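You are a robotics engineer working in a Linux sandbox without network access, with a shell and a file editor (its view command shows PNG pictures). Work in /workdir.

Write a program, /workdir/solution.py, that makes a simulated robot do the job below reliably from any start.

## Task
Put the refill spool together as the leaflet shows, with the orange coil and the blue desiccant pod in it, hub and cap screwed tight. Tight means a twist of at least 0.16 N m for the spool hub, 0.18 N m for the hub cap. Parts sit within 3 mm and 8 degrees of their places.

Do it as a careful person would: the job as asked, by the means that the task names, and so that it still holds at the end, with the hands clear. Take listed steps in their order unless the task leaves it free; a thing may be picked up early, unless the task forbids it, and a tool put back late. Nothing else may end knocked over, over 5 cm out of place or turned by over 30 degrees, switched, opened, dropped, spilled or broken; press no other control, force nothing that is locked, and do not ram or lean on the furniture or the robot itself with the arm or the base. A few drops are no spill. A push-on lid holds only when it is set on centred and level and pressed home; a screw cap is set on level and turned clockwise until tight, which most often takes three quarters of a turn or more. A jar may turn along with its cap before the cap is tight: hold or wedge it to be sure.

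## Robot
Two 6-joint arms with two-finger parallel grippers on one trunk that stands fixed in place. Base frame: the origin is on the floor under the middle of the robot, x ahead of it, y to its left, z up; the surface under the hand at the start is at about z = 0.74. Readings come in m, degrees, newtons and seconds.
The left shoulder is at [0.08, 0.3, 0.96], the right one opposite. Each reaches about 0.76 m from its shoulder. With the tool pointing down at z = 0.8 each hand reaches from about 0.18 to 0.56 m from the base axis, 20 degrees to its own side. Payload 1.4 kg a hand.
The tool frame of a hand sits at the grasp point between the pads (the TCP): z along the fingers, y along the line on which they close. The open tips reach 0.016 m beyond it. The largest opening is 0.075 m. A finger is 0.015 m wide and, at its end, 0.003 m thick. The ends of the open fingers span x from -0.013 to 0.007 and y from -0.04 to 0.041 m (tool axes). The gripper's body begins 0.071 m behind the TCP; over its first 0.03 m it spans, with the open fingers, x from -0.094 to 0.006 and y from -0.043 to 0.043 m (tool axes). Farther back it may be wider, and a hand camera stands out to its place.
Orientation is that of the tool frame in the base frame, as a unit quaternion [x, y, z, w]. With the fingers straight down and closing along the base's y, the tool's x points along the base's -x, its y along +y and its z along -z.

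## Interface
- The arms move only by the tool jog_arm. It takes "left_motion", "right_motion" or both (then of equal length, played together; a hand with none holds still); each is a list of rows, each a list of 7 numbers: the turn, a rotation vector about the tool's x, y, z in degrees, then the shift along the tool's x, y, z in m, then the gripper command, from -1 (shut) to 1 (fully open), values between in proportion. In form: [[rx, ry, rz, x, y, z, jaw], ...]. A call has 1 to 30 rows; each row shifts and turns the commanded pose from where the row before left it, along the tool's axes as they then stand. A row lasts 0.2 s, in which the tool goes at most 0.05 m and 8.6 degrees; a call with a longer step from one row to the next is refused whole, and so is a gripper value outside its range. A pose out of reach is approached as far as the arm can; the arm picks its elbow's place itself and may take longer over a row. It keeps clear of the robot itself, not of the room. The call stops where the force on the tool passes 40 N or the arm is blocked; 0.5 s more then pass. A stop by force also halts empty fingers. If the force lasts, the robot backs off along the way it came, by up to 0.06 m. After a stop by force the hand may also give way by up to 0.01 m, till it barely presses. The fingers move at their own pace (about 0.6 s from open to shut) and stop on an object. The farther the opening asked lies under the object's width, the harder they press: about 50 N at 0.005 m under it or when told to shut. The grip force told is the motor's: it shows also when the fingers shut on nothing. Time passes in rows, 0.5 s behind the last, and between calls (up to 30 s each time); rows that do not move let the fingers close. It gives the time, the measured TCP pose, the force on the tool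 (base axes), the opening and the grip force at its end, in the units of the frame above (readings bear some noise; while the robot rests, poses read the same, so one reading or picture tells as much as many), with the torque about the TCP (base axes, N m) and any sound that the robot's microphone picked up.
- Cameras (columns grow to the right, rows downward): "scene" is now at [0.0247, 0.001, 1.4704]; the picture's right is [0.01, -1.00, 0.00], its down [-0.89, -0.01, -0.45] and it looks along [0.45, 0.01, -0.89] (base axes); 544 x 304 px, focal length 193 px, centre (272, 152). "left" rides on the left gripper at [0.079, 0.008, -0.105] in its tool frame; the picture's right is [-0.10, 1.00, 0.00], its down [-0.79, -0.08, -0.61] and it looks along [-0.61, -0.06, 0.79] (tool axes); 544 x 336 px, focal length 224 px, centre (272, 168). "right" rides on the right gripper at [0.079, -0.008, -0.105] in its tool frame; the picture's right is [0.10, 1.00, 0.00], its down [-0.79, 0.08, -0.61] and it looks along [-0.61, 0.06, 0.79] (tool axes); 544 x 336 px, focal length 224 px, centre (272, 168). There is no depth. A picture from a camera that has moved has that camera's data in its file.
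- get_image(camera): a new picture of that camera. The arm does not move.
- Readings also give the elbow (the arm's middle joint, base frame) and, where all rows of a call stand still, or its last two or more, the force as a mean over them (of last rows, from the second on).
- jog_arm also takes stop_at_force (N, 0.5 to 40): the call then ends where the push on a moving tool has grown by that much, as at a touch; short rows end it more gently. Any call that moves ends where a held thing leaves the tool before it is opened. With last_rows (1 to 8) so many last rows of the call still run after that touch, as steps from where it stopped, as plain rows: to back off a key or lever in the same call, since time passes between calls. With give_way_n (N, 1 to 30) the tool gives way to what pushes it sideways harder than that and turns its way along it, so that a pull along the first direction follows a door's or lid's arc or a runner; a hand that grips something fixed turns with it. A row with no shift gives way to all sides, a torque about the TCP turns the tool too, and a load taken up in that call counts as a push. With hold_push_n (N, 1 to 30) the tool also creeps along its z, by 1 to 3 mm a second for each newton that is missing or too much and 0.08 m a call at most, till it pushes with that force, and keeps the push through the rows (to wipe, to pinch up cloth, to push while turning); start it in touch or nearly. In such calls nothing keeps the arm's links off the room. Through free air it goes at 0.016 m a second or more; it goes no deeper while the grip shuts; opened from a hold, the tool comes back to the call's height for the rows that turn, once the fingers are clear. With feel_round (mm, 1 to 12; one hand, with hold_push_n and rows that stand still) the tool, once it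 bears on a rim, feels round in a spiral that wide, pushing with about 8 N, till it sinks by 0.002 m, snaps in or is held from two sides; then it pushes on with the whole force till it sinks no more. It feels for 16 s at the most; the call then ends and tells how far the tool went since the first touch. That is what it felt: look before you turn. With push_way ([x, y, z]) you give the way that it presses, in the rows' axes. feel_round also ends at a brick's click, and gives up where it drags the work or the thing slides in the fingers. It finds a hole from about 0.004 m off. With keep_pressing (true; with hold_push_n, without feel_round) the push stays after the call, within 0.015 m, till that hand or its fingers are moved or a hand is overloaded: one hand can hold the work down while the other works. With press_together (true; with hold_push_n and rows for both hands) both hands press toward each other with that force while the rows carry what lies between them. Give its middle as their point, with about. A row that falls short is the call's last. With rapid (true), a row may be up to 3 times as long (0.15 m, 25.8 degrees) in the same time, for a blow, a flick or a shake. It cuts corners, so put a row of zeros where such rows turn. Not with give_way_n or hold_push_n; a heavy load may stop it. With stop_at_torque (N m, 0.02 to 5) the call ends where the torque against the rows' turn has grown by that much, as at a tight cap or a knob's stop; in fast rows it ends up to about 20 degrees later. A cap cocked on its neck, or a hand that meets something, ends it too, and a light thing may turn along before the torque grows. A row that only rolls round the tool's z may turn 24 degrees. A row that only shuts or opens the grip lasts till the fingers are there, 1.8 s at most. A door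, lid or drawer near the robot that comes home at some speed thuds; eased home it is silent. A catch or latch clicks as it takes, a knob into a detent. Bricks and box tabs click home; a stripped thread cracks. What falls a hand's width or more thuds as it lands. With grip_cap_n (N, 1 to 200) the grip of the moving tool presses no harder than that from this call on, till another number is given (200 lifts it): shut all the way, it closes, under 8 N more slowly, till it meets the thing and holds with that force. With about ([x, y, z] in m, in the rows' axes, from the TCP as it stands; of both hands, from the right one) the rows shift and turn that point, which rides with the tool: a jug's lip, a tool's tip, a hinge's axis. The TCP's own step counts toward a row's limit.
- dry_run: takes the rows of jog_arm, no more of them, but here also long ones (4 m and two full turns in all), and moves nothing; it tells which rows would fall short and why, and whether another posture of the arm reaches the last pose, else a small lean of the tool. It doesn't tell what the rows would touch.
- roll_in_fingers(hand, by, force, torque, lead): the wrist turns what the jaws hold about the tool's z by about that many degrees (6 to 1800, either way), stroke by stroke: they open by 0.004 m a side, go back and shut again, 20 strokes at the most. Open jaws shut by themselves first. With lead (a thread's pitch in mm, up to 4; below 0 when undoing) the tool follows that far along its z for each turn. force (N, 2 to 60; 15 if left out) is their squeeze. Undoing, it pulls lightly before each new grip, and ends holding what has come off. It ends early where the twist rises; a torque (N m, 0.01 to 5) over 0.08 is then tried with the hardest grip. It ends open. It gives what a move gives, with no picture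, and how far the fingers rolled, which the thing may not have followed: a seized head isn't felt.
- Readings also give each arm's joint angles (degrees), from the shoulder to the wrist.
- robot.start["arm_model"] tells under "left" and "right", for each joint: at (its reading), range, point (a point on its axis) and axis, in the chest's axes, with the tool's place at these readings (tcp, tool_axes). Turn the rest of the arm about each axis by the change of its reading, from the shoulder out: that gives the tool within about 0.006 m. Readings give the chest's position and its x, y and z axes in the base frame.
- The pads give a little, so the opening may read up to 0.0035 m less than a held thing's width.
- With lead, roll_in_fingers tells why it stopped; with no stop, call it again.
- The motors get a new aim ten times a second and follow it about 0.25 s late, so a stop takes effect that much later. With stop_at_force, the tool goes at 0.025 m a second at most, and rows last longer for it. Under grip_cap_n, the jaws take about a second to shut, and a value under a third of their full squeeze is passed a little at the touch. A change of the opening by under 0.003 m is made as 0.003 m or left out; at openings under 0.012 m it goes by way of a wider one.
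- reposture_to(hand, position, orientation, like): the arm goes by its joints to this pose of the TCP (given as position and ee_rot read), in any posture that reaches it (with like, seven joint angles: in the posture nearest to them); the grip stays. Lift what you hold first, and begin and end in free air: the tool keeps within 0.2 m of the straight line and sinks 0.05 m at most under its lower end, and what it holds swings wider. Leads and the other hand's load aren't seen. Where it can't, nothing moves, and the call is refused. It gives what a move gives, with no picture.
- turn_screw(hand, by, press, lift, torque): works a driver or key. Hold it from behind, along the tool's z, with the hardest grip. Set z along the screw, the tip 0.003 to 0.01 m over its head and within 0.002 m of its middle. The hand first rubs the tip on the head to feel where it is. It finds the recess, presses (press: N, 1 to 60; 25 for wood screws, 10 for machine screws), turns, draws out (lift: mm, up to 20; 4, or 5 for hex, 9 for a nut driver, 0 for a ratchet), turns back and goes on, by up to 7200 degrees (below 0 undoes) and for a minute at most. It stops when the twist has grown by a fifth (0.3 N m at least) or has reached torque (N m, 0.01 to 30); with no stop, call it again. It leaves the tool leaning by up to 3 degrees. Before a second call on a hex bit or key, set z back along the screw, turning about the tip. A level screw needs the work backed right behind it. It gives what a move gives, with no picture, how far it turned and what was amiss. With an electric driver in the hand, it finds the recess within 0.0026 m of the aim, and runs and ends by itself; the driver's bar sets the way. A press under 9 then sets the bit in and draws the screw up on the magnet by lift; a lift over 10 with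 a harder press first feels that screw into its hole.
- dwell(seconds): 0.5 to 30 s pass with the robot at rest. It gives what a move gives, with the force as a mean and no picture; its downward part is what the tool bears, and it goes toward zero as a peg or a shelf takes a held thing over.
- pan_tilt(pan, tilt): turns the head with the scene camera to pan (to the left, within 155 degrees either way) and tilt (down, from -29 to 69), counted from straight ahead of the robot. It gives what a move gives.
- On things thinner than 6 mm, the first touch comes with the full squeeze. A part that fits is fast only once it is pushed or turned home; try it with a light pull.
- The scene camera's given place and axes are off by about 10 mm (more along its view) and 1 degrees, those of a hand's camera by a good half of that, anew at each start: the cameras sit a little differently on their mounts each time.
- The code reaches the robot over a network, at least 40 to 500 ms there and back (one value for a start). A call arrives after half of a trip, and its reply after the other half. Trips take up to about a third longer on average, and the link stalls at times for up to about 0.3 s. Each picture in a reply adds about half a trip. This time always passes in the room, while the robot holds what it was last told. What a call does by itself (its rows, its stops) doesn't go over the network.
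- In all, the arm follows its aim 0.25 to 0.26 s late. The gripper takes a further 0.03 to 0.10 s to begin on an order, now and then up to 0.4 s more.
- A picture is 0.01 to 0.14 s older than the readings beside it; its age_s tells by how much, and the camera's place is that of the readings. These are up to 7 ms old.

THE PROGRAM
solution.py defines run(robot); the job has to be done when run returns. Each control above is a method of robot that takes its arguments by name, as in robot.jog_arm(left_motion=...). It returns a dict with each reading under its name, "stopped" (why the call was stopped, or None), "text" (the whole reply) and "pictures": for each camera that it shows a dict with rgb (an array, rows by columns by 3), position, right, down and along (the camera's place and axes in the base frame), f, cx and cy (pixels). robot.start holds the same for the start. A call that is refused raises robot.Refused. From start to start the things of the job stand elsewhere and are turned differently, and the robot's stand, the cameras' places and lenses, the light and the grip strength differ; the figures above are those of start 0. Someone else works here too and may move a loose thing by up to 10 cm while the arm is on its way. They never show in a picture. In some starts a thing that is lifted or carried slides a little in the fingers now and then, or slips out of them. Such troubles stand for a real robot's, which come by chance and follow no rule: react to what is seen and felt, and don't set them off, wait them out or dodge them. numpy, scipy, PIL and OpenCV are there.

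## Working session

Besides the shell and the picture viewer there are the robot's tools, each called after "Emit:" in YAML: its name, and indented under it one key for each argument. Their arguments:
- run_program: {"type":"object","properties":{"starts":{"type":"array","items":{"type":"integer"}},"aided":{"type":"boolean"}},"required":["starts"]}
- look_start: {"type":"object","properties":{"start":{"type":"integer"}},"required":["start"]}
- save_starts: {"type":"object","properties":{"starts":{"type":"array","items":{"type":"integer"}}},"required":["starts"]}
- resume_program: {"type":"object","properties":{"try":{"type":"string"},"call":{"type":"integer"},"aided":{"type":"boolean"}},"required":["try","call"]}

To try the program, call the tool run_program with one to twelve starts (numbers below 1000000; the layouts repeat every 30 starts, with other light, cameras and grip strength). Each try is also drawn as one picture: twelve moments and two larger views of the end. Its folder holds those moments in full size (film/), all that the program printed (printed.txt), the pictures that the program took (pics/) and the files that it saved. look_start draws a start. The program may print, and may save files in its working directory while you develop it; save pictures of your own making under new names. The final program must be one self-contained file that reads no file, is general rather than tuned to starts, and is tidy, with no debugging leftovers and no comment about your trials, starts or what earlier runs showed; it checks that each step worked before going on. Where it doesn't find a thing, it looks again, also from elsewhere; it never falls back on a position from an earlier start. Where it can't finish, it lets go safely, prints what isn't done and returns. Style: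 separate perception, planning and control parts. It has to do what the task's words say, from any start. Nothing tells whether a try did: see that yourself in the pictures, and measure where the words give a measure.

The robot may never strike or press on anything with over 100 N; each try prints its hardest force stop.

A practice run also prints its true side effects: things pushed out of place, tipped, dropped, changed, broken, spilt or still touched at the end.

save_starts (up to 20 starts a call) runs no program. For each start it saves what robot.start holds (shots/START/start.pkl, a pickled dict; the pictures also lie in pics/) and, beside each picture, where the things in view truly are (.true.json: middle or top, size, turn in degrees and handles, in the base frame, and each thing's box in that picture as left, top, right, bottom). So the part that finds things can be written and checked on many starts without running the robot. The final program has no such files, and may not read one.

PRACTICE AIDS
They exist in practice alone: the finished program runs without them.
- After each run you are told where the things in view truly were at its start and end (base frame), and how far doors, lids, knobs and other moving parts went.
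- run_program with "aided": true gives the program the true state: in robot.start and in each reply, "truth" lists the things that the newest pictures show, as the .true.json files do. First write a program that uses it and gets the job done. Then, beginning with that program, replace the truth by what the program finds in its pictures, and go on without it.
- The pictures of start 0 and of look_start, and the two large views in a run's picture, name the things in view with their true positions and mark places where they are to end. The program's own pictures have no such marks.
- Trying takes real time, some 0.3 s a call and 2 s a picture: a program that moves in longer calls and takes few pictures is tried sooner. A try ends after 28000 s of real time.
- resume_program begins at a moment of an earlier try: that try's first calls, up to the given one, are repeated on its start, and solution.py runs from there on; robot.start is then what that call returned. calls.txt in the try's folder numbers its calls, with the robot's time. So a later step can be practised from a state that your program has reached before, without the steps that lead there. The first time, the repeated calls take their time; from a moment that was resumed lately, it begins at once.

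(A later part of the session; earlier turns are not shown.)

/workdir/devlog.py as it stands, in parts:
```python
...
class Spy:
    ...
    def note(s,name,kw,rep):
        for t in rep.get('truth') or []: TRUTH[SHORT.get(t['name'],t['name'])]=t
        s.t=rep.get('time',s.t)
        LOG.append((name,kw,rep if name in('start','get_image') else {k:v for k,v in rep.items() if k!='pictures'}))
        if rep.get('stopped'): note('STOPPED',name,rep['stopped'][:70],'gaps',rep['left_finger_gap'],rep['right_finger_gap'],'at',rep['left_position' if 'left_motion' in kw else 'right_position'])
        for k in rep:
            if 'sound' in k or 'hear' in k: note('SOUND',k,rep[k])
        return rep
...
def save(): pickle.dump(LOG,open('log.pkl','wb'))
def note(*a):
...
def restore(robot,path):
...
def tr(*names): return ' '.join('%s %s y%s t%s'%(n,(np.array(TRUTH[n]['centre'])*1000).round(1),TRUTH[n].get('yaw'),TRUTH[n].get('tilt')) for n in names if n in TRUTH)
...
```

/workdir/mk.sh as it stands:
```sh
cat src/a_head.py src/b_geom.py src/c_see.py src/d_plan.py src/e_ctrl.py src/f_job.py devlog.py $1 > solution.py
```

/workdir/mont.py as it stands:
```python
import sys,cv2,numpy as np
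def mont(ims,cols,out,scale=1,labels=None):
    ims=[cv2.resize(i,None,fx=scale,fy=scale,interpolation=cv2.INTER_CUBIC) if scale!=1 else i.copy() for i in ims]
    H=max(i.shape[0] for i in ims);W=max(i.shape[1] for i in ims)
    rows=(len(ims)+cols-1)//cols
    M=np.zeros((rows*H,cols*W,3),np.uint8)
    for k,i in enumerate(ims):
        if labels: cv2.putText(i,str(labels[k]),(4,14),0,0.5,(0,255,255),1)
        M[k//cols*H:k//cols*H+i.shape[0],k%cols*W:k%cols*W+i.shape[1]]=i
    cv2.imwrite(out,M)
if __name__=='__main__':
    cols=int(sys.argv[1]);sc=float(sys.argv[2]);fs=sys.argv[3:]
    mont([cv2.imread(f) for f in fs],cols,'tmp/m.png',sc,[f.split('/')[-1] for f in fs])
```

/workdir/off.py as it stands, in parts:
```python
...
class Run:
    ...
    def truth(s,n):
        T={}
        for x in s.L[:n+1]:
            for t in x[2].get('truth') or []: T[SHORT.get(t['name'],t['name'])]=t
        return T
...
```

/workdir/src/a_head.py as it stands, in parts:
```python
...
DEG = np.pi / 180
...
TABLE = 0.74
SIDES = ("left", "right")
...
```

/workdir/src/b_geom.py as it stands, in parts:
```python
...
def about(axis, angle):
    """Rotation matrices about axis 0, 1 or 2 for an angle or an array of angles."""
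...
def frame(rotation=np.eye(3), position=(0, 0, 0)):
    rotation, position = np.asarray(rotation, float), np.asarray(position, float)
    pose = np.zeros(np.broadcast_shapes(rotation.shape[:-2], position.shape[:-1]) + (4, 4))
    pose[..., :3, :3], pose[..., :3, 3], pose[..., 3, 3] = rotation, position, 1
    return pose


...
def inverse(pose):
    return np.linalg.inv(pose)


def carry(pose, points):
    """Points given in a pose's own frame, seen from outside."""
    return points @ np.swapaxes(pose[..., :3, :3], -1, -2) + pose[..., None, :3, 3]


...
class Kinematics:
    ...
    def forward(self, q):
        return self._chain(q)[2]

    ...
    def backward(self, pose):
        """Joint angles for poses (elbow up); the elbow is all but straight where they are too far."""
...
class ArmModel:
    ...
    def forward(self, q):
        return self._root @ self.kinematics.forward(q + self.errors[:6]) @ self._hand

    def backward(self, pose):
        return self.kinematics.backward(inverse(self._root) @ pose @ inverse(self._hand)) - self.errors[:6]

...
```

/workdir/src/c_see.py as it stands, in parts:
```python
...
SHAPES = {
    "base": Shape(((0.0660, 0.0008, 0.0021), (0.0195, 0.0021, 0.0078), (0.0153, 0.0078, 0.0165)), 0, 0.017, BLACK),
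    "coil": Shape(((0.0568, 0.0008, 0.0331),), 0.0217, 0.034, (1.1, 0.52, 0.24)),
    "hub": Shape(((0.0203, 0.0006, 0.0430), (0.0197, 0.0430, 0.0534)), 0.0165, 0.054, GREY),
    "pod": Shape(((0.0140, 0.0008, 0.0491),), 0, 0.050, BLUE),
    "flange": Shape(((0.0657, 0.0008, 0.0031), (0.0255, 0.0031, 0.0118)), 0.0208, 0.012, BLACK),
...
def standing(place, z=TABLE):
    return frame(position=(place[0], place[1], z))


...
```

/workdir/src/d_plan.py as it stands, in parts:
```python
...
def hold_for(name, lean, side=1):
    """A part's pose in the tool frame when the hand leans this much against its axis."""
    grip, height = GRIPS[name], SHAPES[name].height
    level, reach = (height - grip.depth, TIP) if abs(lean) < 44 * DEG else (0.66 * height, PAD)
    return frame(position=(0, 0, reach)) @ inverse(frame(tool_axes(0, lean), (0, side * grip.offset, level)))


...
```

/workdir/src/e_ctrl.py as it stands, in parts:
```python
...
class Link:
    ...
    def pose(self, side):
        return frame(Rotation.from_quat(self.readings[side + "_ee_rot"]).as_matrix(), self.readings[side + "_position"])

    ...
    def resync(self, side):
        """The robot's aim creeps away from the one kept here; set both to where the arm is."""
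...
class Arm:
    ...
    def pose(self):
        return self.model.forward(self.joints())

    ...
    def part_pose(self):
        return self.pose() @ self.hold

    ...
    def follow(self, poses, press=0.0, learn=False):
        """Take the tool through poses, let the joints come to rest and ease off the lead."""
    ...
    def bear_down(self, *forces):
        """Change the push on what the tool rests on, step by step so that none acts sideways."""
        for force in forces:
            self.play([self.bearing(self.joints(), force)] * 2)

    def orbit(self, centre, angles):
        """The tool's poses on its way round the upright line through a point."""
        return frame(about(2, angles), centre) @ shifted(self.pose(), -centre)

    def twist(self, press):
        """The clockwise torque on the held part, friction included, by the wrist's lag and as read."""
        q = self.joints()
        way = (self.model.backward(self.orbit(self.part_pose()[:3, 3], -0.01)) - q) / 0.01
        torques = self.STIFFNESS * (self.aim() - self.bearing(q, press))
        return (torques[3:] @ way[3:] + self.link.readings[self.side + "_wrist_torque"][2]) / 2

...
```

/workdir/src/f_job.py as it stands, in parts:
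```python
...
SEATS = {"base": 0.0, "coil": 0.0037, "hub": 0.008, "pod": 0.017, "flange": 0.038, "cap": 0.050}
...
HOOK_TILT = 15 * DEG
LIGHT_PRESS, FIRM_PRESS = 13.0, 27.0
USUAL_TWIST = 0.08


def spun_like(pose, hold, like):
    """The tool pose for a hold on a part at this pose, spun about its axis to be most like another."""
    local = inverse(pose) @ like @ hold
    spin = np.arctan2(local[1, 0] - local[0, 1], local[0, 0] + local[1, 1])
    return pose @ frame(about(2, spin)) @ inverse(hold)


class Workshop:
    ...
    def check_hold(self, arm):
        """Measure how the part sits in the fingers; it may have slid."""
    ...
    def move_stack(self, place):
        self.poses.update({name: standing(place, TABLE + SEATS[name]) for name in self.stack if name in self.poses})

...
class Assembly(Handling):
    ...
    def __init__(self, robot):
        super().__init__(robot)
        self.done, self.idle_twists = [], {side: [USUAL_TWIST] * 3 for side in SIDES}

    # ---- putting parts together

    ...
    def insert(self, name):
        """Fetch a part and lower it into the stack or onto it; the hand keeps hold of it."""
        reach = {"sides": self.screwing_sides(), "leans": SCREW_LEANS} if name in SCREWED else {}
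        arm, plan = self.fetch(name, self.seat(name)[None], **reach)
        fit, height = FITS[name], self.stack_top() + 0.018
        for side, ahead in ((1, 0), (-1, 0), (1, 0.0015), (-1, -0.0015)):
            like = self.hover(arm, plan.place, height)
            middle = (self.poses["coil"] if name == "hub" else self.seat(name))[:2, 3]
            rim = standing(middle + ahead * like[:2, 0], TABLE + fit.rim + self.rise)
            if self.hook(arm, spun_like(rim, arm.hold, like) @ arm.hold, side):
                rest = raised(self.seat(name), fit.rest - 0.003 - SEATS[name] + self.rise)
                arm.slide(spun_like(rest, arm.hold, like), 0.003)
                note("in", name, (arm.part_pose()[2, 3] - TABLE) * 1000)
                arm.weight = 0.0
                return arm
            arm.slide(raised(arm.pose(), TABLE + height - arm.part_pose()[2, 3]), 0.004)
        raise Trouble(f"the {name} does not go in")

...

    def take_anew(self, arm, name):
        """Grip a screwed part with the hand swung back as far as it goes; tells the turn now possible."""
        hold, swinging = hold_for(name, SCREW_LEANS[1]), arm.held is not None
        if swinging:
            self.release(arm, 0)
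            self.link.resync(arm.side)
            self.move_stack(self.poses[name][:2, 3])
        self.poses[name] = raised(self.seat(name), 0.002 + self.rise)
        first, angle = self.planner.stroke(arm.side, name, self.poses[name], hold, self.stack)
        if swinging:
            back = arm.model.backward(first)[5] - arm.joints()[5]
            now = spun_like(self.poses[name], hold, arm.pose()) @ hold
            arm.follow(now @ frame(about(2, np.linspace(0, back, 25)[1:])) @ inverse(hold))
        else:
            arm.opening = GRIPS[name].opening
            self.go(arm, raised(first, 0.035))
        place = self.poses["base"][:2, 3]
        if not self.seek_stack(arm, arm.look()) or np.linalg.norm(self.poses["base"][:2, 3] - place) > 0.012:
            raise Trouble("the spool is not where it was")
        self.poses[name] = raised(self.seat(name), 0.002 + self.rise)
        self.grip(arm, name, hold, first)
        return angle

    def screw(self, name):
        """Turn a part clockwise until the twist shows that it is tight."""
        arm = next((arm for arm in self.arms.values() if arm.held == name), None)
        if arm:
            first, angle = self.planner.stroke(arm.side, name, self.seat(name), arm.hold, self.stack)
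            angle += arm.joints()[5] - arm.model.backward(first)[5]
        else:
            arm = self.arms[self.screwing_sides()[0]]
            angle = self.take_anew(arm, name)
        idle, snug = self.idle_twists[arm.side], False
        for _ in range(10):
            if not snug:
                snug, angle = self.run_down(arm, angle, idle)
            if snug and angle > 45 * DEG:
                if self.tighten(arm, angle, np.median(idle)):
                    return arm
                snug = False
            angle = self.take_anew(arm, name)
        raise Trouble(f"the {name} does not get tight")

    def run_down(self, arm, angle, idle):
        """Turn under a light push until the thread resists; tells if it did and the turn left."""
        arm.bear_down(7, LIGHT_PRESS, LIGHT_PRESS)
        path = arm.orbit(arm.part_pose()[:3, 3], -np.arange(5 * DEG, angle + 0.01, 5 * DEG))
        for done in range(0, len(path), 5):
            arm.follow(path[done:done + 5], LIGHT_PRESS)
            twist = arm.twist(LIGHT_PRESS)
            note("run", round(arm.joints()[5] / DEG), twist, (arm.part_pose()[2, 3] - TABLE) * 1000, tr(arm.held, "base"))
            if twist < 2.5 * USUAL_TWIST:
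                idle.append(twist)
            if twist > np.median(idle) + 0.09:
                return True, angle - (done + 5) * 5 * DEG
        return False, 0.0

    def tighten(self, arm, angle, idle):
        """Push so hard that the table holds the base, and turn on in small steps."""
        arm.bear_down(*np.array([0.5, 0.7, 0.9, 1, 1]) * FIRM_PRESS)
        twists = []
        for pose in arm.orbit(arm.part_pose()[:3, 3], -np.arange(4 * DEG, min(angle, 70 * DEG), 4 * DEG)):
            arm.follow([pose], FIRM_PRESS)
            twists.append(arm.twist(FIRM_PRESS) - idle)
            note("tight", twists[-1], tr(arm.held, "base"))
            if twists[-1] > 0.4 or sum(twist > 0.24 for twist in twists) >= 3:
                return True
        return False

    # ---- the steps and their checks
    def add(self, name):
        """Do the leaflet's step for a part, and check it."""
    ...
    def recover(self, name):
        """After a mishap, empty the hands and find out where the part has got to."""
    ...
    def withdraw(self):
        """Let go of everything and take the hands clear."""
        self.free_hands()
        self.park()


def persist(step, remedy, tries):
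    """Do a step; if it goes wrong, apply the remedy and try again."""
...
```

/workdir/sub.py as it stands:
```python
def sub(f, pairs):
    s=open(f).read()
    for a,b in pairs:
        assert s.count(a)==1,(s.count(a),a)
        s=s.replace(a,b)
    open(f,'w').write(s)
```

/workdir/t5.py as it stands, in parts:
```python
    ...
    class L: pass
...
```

```bash
cd /workdir && python3 - <<'E'
from sub import sub
sub('src/f_job.py',[
('''USUAL_TWIST = 0.08
''','''USUAL_TWIST = 0.08
LEAST_TURN = 560 * DEG  # the threads are two turns long; one that is tight much sooner is crossed
'''),
('''        self.done, self.idle_twists = [], {side: [USUAL_TWIST] * 3 for side in SIDES}
''','''        self.done, self.idle_twists = [], {side: [USUAL_TWIST] * 3 for side in SIDES}
        self.turned = 0.0  # how far the newest part has been screwed in
'''),
('''                arm.weight = 0.0
                return arm
''','''                arm.weight = self.turned = 0.0
                return arm
'''),
('''    def take_anew(self, arm, name):
        """Grip a screwed part with the hand swung back as far as it goes; tells the turn now possible."""''',
'''    def take_anew(self, arm, name, undoing=False):
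        """Grip a screwed part with the hand swung back as far as it goes; tells the turn now possible."""'''),
('''        if swinging:
            back =''','''        if undoing:
            first = self.poses[name] @ frame(about(2, -angle)) @ inverse(self.poses[name]) @ first
        if swinging:
            back ='''),
('''        for _ in range(10):
            if not snug:
                snug, angle = self.run_down(arm, angle, idle)
            if snug and angle > 45 * DEG:
                if self.tighten(arm, angle, np.median(idle)):
                    return arm
                snug = False
''','''        for _ in range(14):
            if not snug:
                snug, angle = self.run_down(arm, angle, idle)
            if snug and angle > 45 * DEG:
                if self.tighten(arm, angle, np.median(idle)):
                    if self.turned > LEAST_TURN:
                        return arm
                    self.unscrew(arm, name)
                snug = False
'''),
('''            arm.follow(path[done:done + 5], LIGHT_PRESS)
''','''            arm.follow(path[done:done + 5], LIGHT_PRESS)
            self.turned += len(path[done:done + 5]) * 5 * DEG
'''),
('''        """Push so hard that the table holds the base, and turn on in small steps."""
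''','''        """Push so hard that the table holds the base, and turn on in small steps; tells if the twist stays high."""
'''),
('''            twists.append(arm.twist(FIRM_PRESS) - idle)
            note("tight", twists[-1], tr(arm.held, "base"))
            if twists[-1] > 0.4 or sum(twist > 0.24 for twist in twists) >= 3:
                return True
        return False
''','''            self.turned += 4 * DEG
            twists.append(arm.twist(FIRM_PRESS) - idle)
            note("tight", twists[-1], tr(arm.held, "base"), "turned", round(self.turned / DEG))
            if twists[-1] > 0.4 or sum(twist > (0.24 if self.turned > LEAST_TURN else 0.14) for twist in twists) >= 3:
                return True
        return False

    def unscrew(self, arm, name):
        """Turn a part back until it is well out of its thread."""
        left = self.turned + 90 * DEG
        for _ in range(6):
            angle = min(self.take_anew(arm, name, undoing=True), left)
            arm.bear_down(7, 14, MIDDLE_PRESS, MIDDLE_PRESS)
            arm.follow(arm.orbit(arm.part_pose()[:3, 3], np.linspace(0, angle, 40)[1:]), MIDDLE_PRESS)
            left -= angle
            self.turned = max(0, self.turned - angle)
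            note("undo", round(angle / DEG), tr(arm.held, "base"))
            if left < 20 * DEG:
                break
'''),
('LIGHT_PRESS, FIRM_PRESS = 13.0, 27.0','LIGHT_PRESS, MIDDLE_PRESS, FIRM_PRESS = 13.0, 19.0, 27.0'),
])
E
cat > exp16.py <<'E'
def run(robot):
    try:
        w=restore(robot,'/workdir/runs/041_start37/flange.pkl');w.turned=0
        w.done=list(SEATS)[:5]
        persist(lambda: w.add('cap'), lambda: w.recover('cap'), 3);note('DONE','cap',tr(*SHAPES));w.withdraw()
    except Exception: note(traceback.format_exc());print(traceback.format_exc())
    finally: save()
E
sh mk.sh exp16.py; sed -n '346,352p' runs/041_start37/calls.txt | cut -c1-120
```

```text
346 790.9 s jog_arm
347 794.1 s jog_arm
348 794.5 s get_image
349 796.0 s reposture_to
350 801.9 s jog_arm
351 802.3 s get_image
352 803.7 s reposture_to
```

Emit:
resume_program:
  try: "041_start37"
  call: 348
  aided: true

```text
start 37: the program ran to its end; ended at 1125 s after 154 calls; force stops 0; side effects: none; picture: runs/042_start37/film.png
truly, at the start (base frame, m): spool base middle [0.509, -0.065, 0.748], turned 38.0 degrees; filament coil middle [0.54, 0.208, 0.757], turned -51.0 degrees; desiccant pod middle [0.439, -0.191, 0.765], turned -163.0 degrees; top flange middle [0.423, -0.315, 0.746], turned 73.0 degrees; spool hub middle [0.385, 0.082, 0.76], turned 55.0 degrees; hub cap middle [0.366, -0.046, 0.75], turned 114.0 degrees; spool leaflet middle [0.743, -0.135, 0.873], turned -90.0 degrees
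truly, at the end (base frame, m): spool base middle [0.515, -0.065, 0.748], turned 25.0 degrees; filament coil middle [0.515, -0.065, 0.761], turned -81.0 degrees; desiccant pod middle [0.516, -0.066, 0.782], turned 174.0 degrees; top flange middle [0.515, -0.065, 0.784], turned 93.0 degrees; spool hub middle [0.515, -0.065, 0.775], turned 107.0 degrees; hub cap middle [0.515, -0.065, 0.8], turned 75.0 degrees
```

```bash
cd /workdir && grep -v "sight " runs/042_start37/out.txt | cut -c1-150 | head -80
```

```text
3 802s plan cap right True 0.258 [ 40.  35.  23. -78.   1.   1.] [ 27.  51. -19. -52.   2.   4.]
12 822s grip cap [-0.17  0.   -0.69] 0.049 54.8
14 825s hold cap  s0.89 n51 [ 0.1  0.2  0.1 -0.1 -1.2] at [370.5 -46.6 780.3] err [ 4. -1. -1.] tilt 0
17 831s hold cap  s0.63 n36 [-1.   0.1  0.4  0.2  0.6] at [518.4 -70.7 842.1] err [ 3. -3.  0.] tilt 1
28 861s hook cap 1 [-0.88 -0.16 -0.44] [-1.97 -1.98 -3.99] depth [-1.44 -1.96  6.45]
29 863s in cap 55.7498
33 870s run -20 0.055 52.8981 cap [515. -66. 805.] y80.0 t0 base [515. -66. 748.] y35.0 t0
34 873s run -45 0.0777 52.588 cap [515. -66. 805.] y55.0 t0 base [515. -66. 748.] y35.0 t0
35 876s run -72 0.0453 52.5855 cap [515. -66. 805.] y30.0 t0 base [515. -66. 748.] y35.0 t0
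36 878s run -82 0.1253 52.3941 cap [515. -66. 805.] y20.0 t0 base [515. -66. 748.] y35.0 t0
49 904s grip cap [-1.21 -0.21 -1.17] 0.049 55.4
53 911s run 59 0.0206 49.3146 cap [516. -65. 805.] y-4.0 t0 base [516. -65. 748.] y35.0 t0
54 914s run 34 0.0843 48.9915 cap [516. -65. 804.] y-29.0 t0 base [516. -65. 748.] y34.0 t0
55 916s run 9 0.0758 48.7092 cap [516. -65. 804.] y-54.0 t0 base [516. -65. 748.] y34.0 t0
56 919s run -15 0.0807 48.3887 cap [516. -66. 804.] y-79.0 t0 base [516. -65. 748.] y34.0 t0
57 922s run -40 0.1035 48.2797 cap [516. -66. 804.] y-104.0 t0 base [516. -66. 748.] y34.0 t0
58 925s run -65 0.095 48.3731 cap [516. -66. 804.] y-129.0 t0 base [516. -66. 748.] y34.0 t0
59 927s run -85 0.1615 48.281 cap [515. -66. 804.] y-149.0 t0 base [515. -66. 749.] y34.0 t0
70 950s grip cap [-0.38 -0.22  0.61] 0.049 54.4
74 958s run 59 0.0161 49.6152 cap [515. -67. 803.] y-173.0 t0 base [515. -67. 748.] y34.0 t0
75 960s run 34 0.0692 49.4002 cap [515. -67. 803.] y162.0 t0 base [515. -67. 748.] y34.0 t0
76 963s run 9 0.0774 49.0542 cap [515. -67. 803.] y137.0 t0 base [515. -67. 748.] y34.0 t0
77 966s run -15 0.0611 48.9143 cap [515. -67. 803.] y112.0 t0 base [515. -67. 748.] y34.0 t0
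78 968s run -40 0.0863 48.6919 cap [515. -67. 803.] y87.0 t0 base [515. -67. 748.] y34.0 t0
79 971s run -66 0.0876 48.5734 cap [515. -67. 803.] y62.0 t0 base [515. -67. 748.] y34.0 t0
80 974s run -87 0.0199 48.663 cap [515. -67. 802.] y42.0 t0 base [515. -67. 748.] y34.0 t0
93 999s grip cap [2.68 1.87 3.71] 0.0493 54.6
97 1006s run 59 0.0194 49.2991 cap [514. -67. 802.] y17.0 t0 base [514. -67. 748.] y34.0 t0
98 1009s run 34 0.0529 49.292 cap [514. -67. 802.] y-8.0 t0 base [514. -67. 748.] y34.0 t0
99 1012s run 9 0.0719 49.0707 cap [514. -67. 802.] y-33.0 t0 base [514. -67. 748.] y34.0 t0
100 1014s run -15 0.0977 48.6098 cap [514. -67. 802.] y-58.0 t0 base [514. -67. 748.] y34.0 t0
101 1017s run -40 0.1065 48.4978 cap [514. -67. 802.] y-83.0 t0 base [514. -67. 748.] y34.0 t0
102 1020s run -66 0.0404 48.3907 cap [514. -67. 801.] y-108.0 t0 base [514. -67. 748.] y34.0 t0
103 1022s run -86 0.0641 48.0065 cap [515. -67. 801.] y-128.0 t0 base [514. -67. 748.] y33.0 t0
116 1047s grip cap [2.46 1.13 1.79] 0.049 55.0
120 1054s run 69 0.0473 49.4803 cap [514. -67. 801.] y-153.0 t0 base [515. -67. 748.] y33.0 t0
121 1057s run 44 0.0717 49.4459 cap [515. -67. 801.] y-178.0 t0 base [515. -67. 748.] y33.0 t0
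122 1060s run 19 0.0722 48.9562 cap [515. -67. 801.] y157.0 t0 base [515. -67. 748.] y33.0 t0
123 1062s run -6 0.0312 48.7929 cap [515. -67. 801.] y132.0 t0 base [515. -67. 748.] y33.0 t0
124 1065s run -30 0.1444 48.6677 cap [515. -67. 800.] y107.0 t0 base [515. -67. 748.] y33.0 t0
125 1068s run -53 0.3838 48.7362 cap [515. -66. 800.] y84.0 t0 base [515. -65. 748.] y26.0 t0
136 1089s grip cap [0.19 0.11 0.79] 0.049 55.2
142 1098s tight 0.2846 cap [515. -65. 800.] y82.0 t0 base [515. -65. 748.] y26.0 t0 turned 749
143 1100s tight 0.3804 cap [515. -65. 800.] y78.0 t0 base [515. -65. 748.] y26.0 t0 turned 753
144 1102s tight 0.4615 cap [515. -65. 800.] y75.0 t0 base [515. -65. 748.] y25.0 t0 turned 757
150 1110s DONE cap base [515. -65. 748.] y25.0 t0 coil [515. -65. 761.] y-81.0 t0 hub [515. -65. 775.] y107.0 t0 pod [516. -66. 782.] y174.0 t0 flange
```

```bash
cd /workdir && cat > exp16.py <<'E'
def run(robot):
    try:
        w=restore(robot,'/workdir/runs/041_start37/flange.pkl');w.turned=0
        w.done=list(SEATS)[:5];arm=w.arms['right']
        for s in SIDES: w.link.aims[s]=w.link.pose(s)
        arm.opening=0;arm.held='cap';arm.weight=0;w.poses.pop('cap')
        for s in SIDES: w.link.resync(s)
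        w.move_stack((0.5163,-0.068))
        arm.hold=inverse(arm.pose())@spun_like(standing((0.5163,-0.068),TABLE+.056),hold_for('cap',15*DEG),arm.pose())@hold_for('cap',15*DEG)
        w.check_hold(arm);w.stack.append('cap')
        persist(lambda: w.add('cap'), lambda: w.recover('cap'), 3);note('DONE','cap',tr(*SHAPES));w.withdraw()
    except Exception: note(traceback.format_exc());print(traceback.format_exc())
    finally: save()
E
sh mk.sh exp16.py
```

```text
(no output)
```

Emit:
resume_program:
  try: "041_start37"
  call: 396
  aided: true

```text
start 37: the program ran to its end; ended at 1255 s after 179 calls; force stops 0; side effects: none; picture: runs/043_start37/film.png
truly, at the start (base frame, m): spool base middle [0.509, -0.065, 0.748], turned 38.0 degrees; filament coil middle [0.54, 0.208, 0.757], turned -51.0 degrees; desiccant pod middle [0.439, -0.191, 0.765], turned -163.0 degrees; top flange middle [0.423, -0.315, 0.746], turned 73.0 degrees; spool hub middle [0.385, 0.082, 0.76], turned 55.0 degrees; hub cap middle [0.366, -0.046, 0.75], turned 114.0 degrees; spool leaflet middle [0.743, -0.135, 0.873], turned -90.0 degrees
truly, at the end (base frame, m): spool base middle [0.522, -0.065, 0.748], turned 31.0 degrees; filament coil middle [0.522, -0.065, 0.761], turned -75.0 degrees; top flange middle [0.522, -0.065, 0.784], turned 99.0 degrees; hub cap middle [0.522, -0.065, 0.8], turned 86.0 degrees
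```

```bash
cd /workdir && grep -v "sight " runs/043_start37/out.txt | cut -c1-135 | sed 's/ t0//g' | head -110
```

```text
3 911s hold cap  s0.84 n48 [ 1.1  1.2  0.8 -0.2 -0.5] at [517.2 -66.6 806.9] err [ 2. -3.  2.] tilt 0
7 919s run -20 0.0643 53.7698 cap [515. -64. 805.] y80.0 base [515. -64. 748.] y34.0
8 922s run -45 0.0964 53.6686 cap [514. -64. 805.] y55.0 base [515. -64. 748.] y34.0
9 924s run -72 0.089 53.2614 cap [515. -64. 805.] y30.0 base [515. -64. 748.] y34.0
10 926s run -82 0.1664 53.4787 cap [514. -64. 805.] y20.0 base [515. -64. 748.] y34.0
20 947s grip cap [ 0.15  0.07 -0.68] 0.049 54.8
26 956s tight -0.0308 cap [515. -64. 805.] y17.0 base [515. -64. 748.] y34.0 turned 89
27 958s tight 0.0097 cap [515. -64. 805.] y13.0 base [515. -64. 748.] y34.0 turned 93
28 959s tight -0.0317 cap [515. -64. 804.] y9.0 base [515. -64. 748.] y34.0 turned 97
29 961s tight -0.0179 cap [515. -64. 804.] y5.0 base [515. -64. 748.] y34.0 turned 101
30 963s tight -0.0386 cap [515. -64. 804.] y1.0 base [515. -64. 748.] y34.0 turned 105
31 964s tight 0.0156 cap [515. -64. 804.] y-3.0 base [515. -64. 748.] y34.0 turned 109
32 966s tight -0.0311 cap [515. -64. 804.] y-7.0 base [515. -64. 748.] y34.0 turned 113
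33 968s tight -0.0819 cap [515. -64. 804.] y-11.0 base [515. -64. 748.] y34.0 turned 117
34 970s tight -0.012 cap [516. -64. 804.] y-15.0 base [515. -64. 748.] y34.0 turned 121
35 972s tight -0.0076 cap [516. -64. 804.] y-19.0 base [515. -64. 748.] y34.0 turned 125
36 974s tight -0.0022 cap [516. -64. 804.] y-23.0 base [515. -64. 748.] y33.0 turned 129
37 975s tight -0.0022 cap [515. -64. 804.] y-27.0 base [515. -64. 748.] y33.0 turned 133
38 977s tight 0.0272 cap [516. -64. 804.] y-31.0 base [516. -64. 748.] y33.0 turned 137
39 979s tight -0.0203 cap [516. -64. 804.] y-35.0 base [516. -64. 748.] y33.0 turned 141
40 980s tight -0.0082 cap [516. -64. 804.] y-39.0 base [516. -64. 748.] y33.0 turned 145
41 982s tight -0.0281 cap [516. -64. 804.] y-43.0 base [516. -64. 748.] y33.0 turned 149
42 984s tight -0.0138 cap [516. -64. 804.] y-47.0 base [516. -64. 748.] y33.0 turned 153
55 1009s grip cap [-0.24 -0.26 -1.67] 0.049 54.8
59 1016s run 59 0.0666 49.683 cap [517. -64. 804.] y-72.0 base [517. -64. 748.] y33.0
60 1019s run 34 0.0453 49.4577 cap [517. -64. 804.] y-96.0 base [517. -64. 748.] y33.0
61 1022s run 10 0.0617 49.2619 cap [517. -64. 804.] y-121.0 base [517. -64. 748.] y33.0
62 1024s run -15 0.0733 49.015 cap [517. -64. 804.] y-146.0 base [517. -64. 748.] y33.0
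63 1027s run -40 0.0588 48.898 cap [517. -64. 803.] y-171.0 base [517. -64. 748.] y33.0
64 1030s run -65 0.0847 48.3894 cap [517. -64. 803.] y164.0 base [517. -64. 748.] y33.0
65 1033s run -85 0.1107 48.5055 cap [517. -64. 803.] y144.0 base [517. -64. 748.] y33.0
77 1056s grip cap [-0.52 -0.13 -0.54] 0.049 54.5
81 1063s run 59 -0.0056 49.2057 cap [519. -64. 803.] y119.0 base [519. -64. 748.] y33.0
82 1066s run 34 0.0605 49.2974 cap [519. -64. 803.] y94.0 base [519. -64. 748.] y33.0
83 1069s run 9 0.0467 49.0987 cap [518. -64. 803.] y70.0 base [518. -64. 748.] y33.0
84 1072s run -15 0.0725 48.5603 cap [519. -64. 802.] y45.0 base [518. -64. 748.] y33.0
85 1074s run -40 0.0723 48.557 cap [518. -64. 802.] y20.0 base [518. -64. 748.] y33.0
86 1077s run -65 0.1289 48.4534 cap [518. -64. 802.] y-5.0 base [518. -64. 748.] y33.0
87 1080s run -86 0.1347 48.2549 cap [518. -65. 802.] y-25.0 base [518. -65. 749.] y33.0
100 1105s grip cap [-1.45 -0.58 -1.72] 0.049 55.0
104 1112s run 59 0.0536 50.0241 cap [520. -65. 802.] y-50.0 base [520. -65. 748.] y33.0
105 1114s run 34 0.0416 49.8388 cap [520. -65. 802.] y-75.0 base [520. -65. 748.] y33.0
106 1117s run 9 0.0482 49.4304 cap [520. -65. 801.] y-100.0 base [520. -65. 748.] y33.0
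107 1120s run -15 0.0497 49.3863 cap [520. -65. 801.] y-125.0 base [520. -65. 748.] y32.0
108 1123s run -40 0.1262 49.0154 cap [519. -65. 801.] y-150.0 base [520. -65. 748.] y32.0
109 1126s run -65 0.167 49.1199 cap [519. -65. 801.] y-174.0 base [519. -65. 748.] y32.0
122 1152s grip cap [ 0.05 -0.17  3.46] 0.049 54.8
128 1160s tight -0.0254 cap [520. -65. 801.] y-178.0 base [520. -65. 748.] y32.0 turned 647
129 1162s tight -0.077 cap [520. -65. 801.] y178.0 base [520. -65. 748.] y32.0 turned 651
130 1164s tight -0.0405 cap [520. -65. 801.] y174.0 base [520. -65. 748.] y32.0 turned 655
131 1166s tight -0.0772 cap [520. -65. 801.] y170.0 base [520. -65. 748.] y32.0 turned 659
132 1167s tight -0.0031 cap [520. -65. 801.] y166.0 base [520. -65. 748.] y32.0 turned 663
133 1169s tight 0.0174 cap [520. -65. 801.] y162.0 base [520. -65. 748.] y32.0 turned 667
134 1171s tight -0.0512 cap [520. -65. 801.] y158.0 base [520. -65. 748.] y32.0 turned 671
135 1173s tight -0.0221 cap [520. -65. 801.] y154.0 base [520. -65. 748.] y32.0 turned 675
136 1174s tight -0.002 cap [520. -65. 801.] y150.0 base [520. -65. 748.] y32.0 turned 679
137 1176s tight 0.0042 cap [520. -65. 801.] y146.0 base [520. -65. 748.] y32.0 turned 683
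138 1178s tight 0.0117 cap [520. -65. 801.] y142.0 base [520. -65. 748.] y32.0 turned 687
139 1180s tight -0.0026 cap [520. -65. 800.] y138.0 base [520. -65. 748.] y32.0 turned 691
140 1182s tight -0.0165 cap [520. -65. 800.] y134.0 base [520. -65. 748.] y32.0 turned 695
141 1183s tight -0.0122 cap [520. -65. 800.] y130.0 base [520. -65. 748.] y32.0 turned 699
142 1185s tight 0.0077 cap [520. -65. 800.] y126.0 base [520. -65. 748.] y32.0 turned 703
143 1187s tight -0.005 cap [520. -65. 800.] y122.0 base [520. -65. 748.] y32.0 turned 707
144 1189s tight 0.0257 cap [521. -65. 800.] y119.0 base [520. -65. 748.] y32.0 turned 711
157 1213s grip cap [0.65 0.36 2.21] 0.049 54.8
161 1220s run 50 0.2721 49.4705 cap [522. -65. 800.] y95.0 base [522. -65. 748.] y32.0
167 1229s tight 0.259 cap [522. -65. 800.] y93.0 base [522. -65. 748.] y32.0 turned 740
168 1231s tight 0.316 cap [522. -65. 800.] y90.0 base [522. -65. 748.] y31.0 turned 744
169 1232s tight 0.378 cap [522. -65. 800.] y86.0 base [522. -65. 748.] y31.0 turned 748
175 1242s DONE cap base [522. -65. 748.] y31.0 coil [522. -65. 761.] y-75.0 hub [522. -65. 775.] y113.0 pod [522. -65. 782.] y
```

```bash
cd /workdir && cat > t29.py <<'E'
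from off import *
def f(d,dump):
    R=Run(d,dump);L=R.L
    for l in R.out:
        if ' grip cap' in l:
            n=int(l.split()[0]);T=R.truth(n)
            if 'cap' not in T or T['cap']['centre'][2]<.79: continue
            s='right' if 'right_motion' in L[n][1] else 'left';a=R.w['arms'][s];zs=[]
            for k in (n,n+3,n+4,n+5):
                r=L[k][2]
                if s+'_position' not in r: continue
                p=frame(Rotation.from_quat(r[s+'_ee_rot']).as_matrix(),r[s+'_position']);t=a['model'].forward(a['kinematics'].backward(p))
                zs.append(carry(t,np.array([[5,25,16],[5,-25,16],[-5,25,16],[-5,-25,16]])/1e3)[:,2].min()*1000)
            print(d,n,l.split('cap')[1][:22],'cap',T['cap']['centre'][2],'tips',np.array(zs).round(1),'flange-base yaw',T['flange']['yaw']-T['base']['yaw'])
for d in sys.argv[1:]: f(d,'/workdir/runs/%s/flange.pkl'%(d if d<'042' else '041_start37'))
E
ulimit -v 3000000; python3 t29.py 041_start37 042_start37 043_start37 041_start19 041_start32;python3 - <<'E'
from off import *
R=Run('041_start37')
for n in range(416,466,2):
    T=R.truth(n);print(n,[(k,T[k]['yaw']) for k in('cap','flange','coil','base')],R.L[n][2].get('right_finger_gap'))
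E
```

```text
041_start37 416  [-2.16 -0.7  -5.75] 0 cap 0.805 tips [804.1 801.6 801.7 801.1] flange-base yaw 69.0
041_start37 439  [3.01 1.52 4.07] 0.04 cap 0.804 tips [793.1 789.9 789.8 789.5] flange-base yaw 69.0
042_start37 49  [-1.21 -0.21 -1.17] 0 cap 0.805 tips [800.  796.9 797.1 796.8] flange-base yaw 68.0
042_start37 70  [-0.38 -0.22  0.61] 0 cap 0.804 tips [798.2 795.8 795.5 795.2] flange-base yaw 69.0
042_start37 93  [2.68 1.87 3.71] 0.04 cap 0.802 tips [794.9 791.9 791.9 791.8] flange-base yaw 68.0
042_start37 116  [2.46 1.13 1.79] 0.04 cap 0.801 tips [799.4 796.8 796.6 796.5] flange-base yaw 69.0
042_start37 136  [0.19 0.11 0.79] 0.04 cap 0.8 tips [798.1 791.3 790.9 790.8] flange-base yaw 69.0
043_start37 20  [ 0.15  0.07 -0.68] 0 cap 0.805 tips [799.5 794.  792.2 792. ] flange-base yaw 68.0
043_start37 55  [-0.24 -0.26 -1.67] 0 cap 0.804 tips [800.4 797.9 797.7 797.5] flange-base yaw 69.0
043_start37 77  [-0.52 -0.13 -0.54] 0 cap 0.803 tips [799.  796.2 795.9 796. ] flange-base yaw 69.0
043_start37 100  [-1.45 -0.58 -1.72] 0 cap 0.802 tips [800.3 798.2 797.9 797.7] flange-base yaw 68.0
043_start37 122  [ 0.05 -0.17  3.46] 0 cap 0.801 tips [795.4 789.5 787.7 787.5] flange-base yaw 69.0
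043_start37 157  [0.65 0.36 2.21] 0.04 cap 0.801 tips [796.5 793.3 793.4 793.2] flange-base yaw 69.0
041_start19 429  [ 0.11  0.38 -0.55] 0 cap 0.805 tips [799.1 797.6 797.4 797.3] flange-base yaw -90.0
041_start19 453  [-0.46 -0.1   0.12] 0 cap 0.803 tips [798.6 797.1 796.8 796.7] flange-base yaw -89.0
041_start19 478  [ 0.19  0.37 -0.8 ] 0 cap 0.802 tips [799.7 798.2 798.  797.9] flange-base yaw -90.0
041_start19 499  [ 0.14  0.4  -1.2 ] 0 cap 0.801 tips [799.8 798.3 798.  797.9] flange-base yaw -89.0
041_start32 358  [-0.45  0.4  -0.71] 0 cap 0.805 tips [798.4 794.9 794.8 794.9] flange-base yaw -53.0
041_start32 379  [-0.    0.27  0.67] 0 cap 0.804 tips [797.1 793.6 793.8 793.5] flange-base yaw -53.0
041_start32 399  [ 0.31 -0.67  0.79] 0 cap 0.802 tips [797.1 793.5 793.5 793.3] flange-base yaw -53.0
041_start32 419  [-0.31  0.74  0.3 ] 0 cap 0.801 tips [797.7 794.4 794.1 794.1] flange-base yaw -53.0
041_start32 435  [ 0.15 -0.24  0.76] 0 cap 0.8 tips [797.2 789.8 789.  788.9] flange-base yaw -53.0
416 [('cap', 20.0), ('flange', 103.0), ('coil', -72.0), ('base', 34.0)] 0.049
418 [('cap', 20.0), ('flange', 103.0), ('coil', -72.0), ('base', 34.0)] 0.049
420 [('cap', -5.0), ('flange', 102.0), ('coil', -72.0), ('base', 34.0)] 0.049
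422 [('cap', -55.0), ('flange', 102.0), ('coil', -72.0), ('base', 34.0)] 0.049
424 [('cap', -104.0), ('flange', 102.0), ('coil', -72.0), ('base', 34.0)] 0.049
426 [('cap', -149.0), ('flange', 102.0), ('coil', -72.0), ('base', 33.0)] 0.049
428 [('cap', -149.0), ('flange', 102.0), ('coil', -72.0), ('base', 33.0)] 0.049
430 [('cap', -150.0), ('flange', 102.0), ('coil', -72.0), ('base', 33.0)] 0.0701
432 [('cap', -150.0), ('flange', 102.0), ('coil', -72.0), ('base', 33.0)] 0.0701
434 [('cap', -150.0), ('flange', 102.0), ('coil', -72.0), ('base', 33.0)] 0.0701
436 [('cap', -150.0), ('flange', 102.0), ('coil', -72.0), ('base', 33.0)] 0.0701
438 [('cap', -150.0), ('flange', 102.0), ('coil', -72.0), ('base', 33.0)] 0.0701
440 [('cap', -150.0), ('flange', 102.0), ('coil', -72.0), ('base', 33.0)] 0.049
442 [('cap', -150.0), ('flange', 102.0), ('coil', -72.0), ('base', 33.0)] 0.049
444 [('cap', 162.0), ('flange', 95.0), ('coil', -75.0), ('base', 31.0)] 0.049
446 [('cap', 161.0), ('flange', 94.0), ('coil', -75.0), ('base', 31.0)] 0.049
448 [('cap', 161.0), ('flange', 94.0), ('coil', -75.0), ('base', 31.0)] 0.049
450 [('cap', 158.0), ('flange', 94.0), ('coil', -75.0), ('base', 31.0)] 0.049
452 [('cap', 151.0), ('flange', 93.0), ('coil', -75.0), ('base', 31.0)] 0.049
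454 [('cap', 143.0), ('flange', 89.0), ('coil', -76.0), ('base', 31.0)] 0.049
456 [('cap', 136.0), ('flange', 84.0), ('coil', -76.0), ('base', 30.0)] 0.049
458 [('cap', 128.0), ('flange', 81.0), ('coil', -77.0), ('base', 30.0)] 0.049
460 [('cap', 120.0), ('flange', 77.0), ('coil', -78.0), ('base', 29.0)] 0.049
462 [('cap', 116.0), ('flange', 75.0), ('coil', -79.0), ('base', 28.0)] 0.049
464 [('cap', 116.0), ('flange', 75.0), ('coil', -79.0), ('base', 28.0)] 0.049
```

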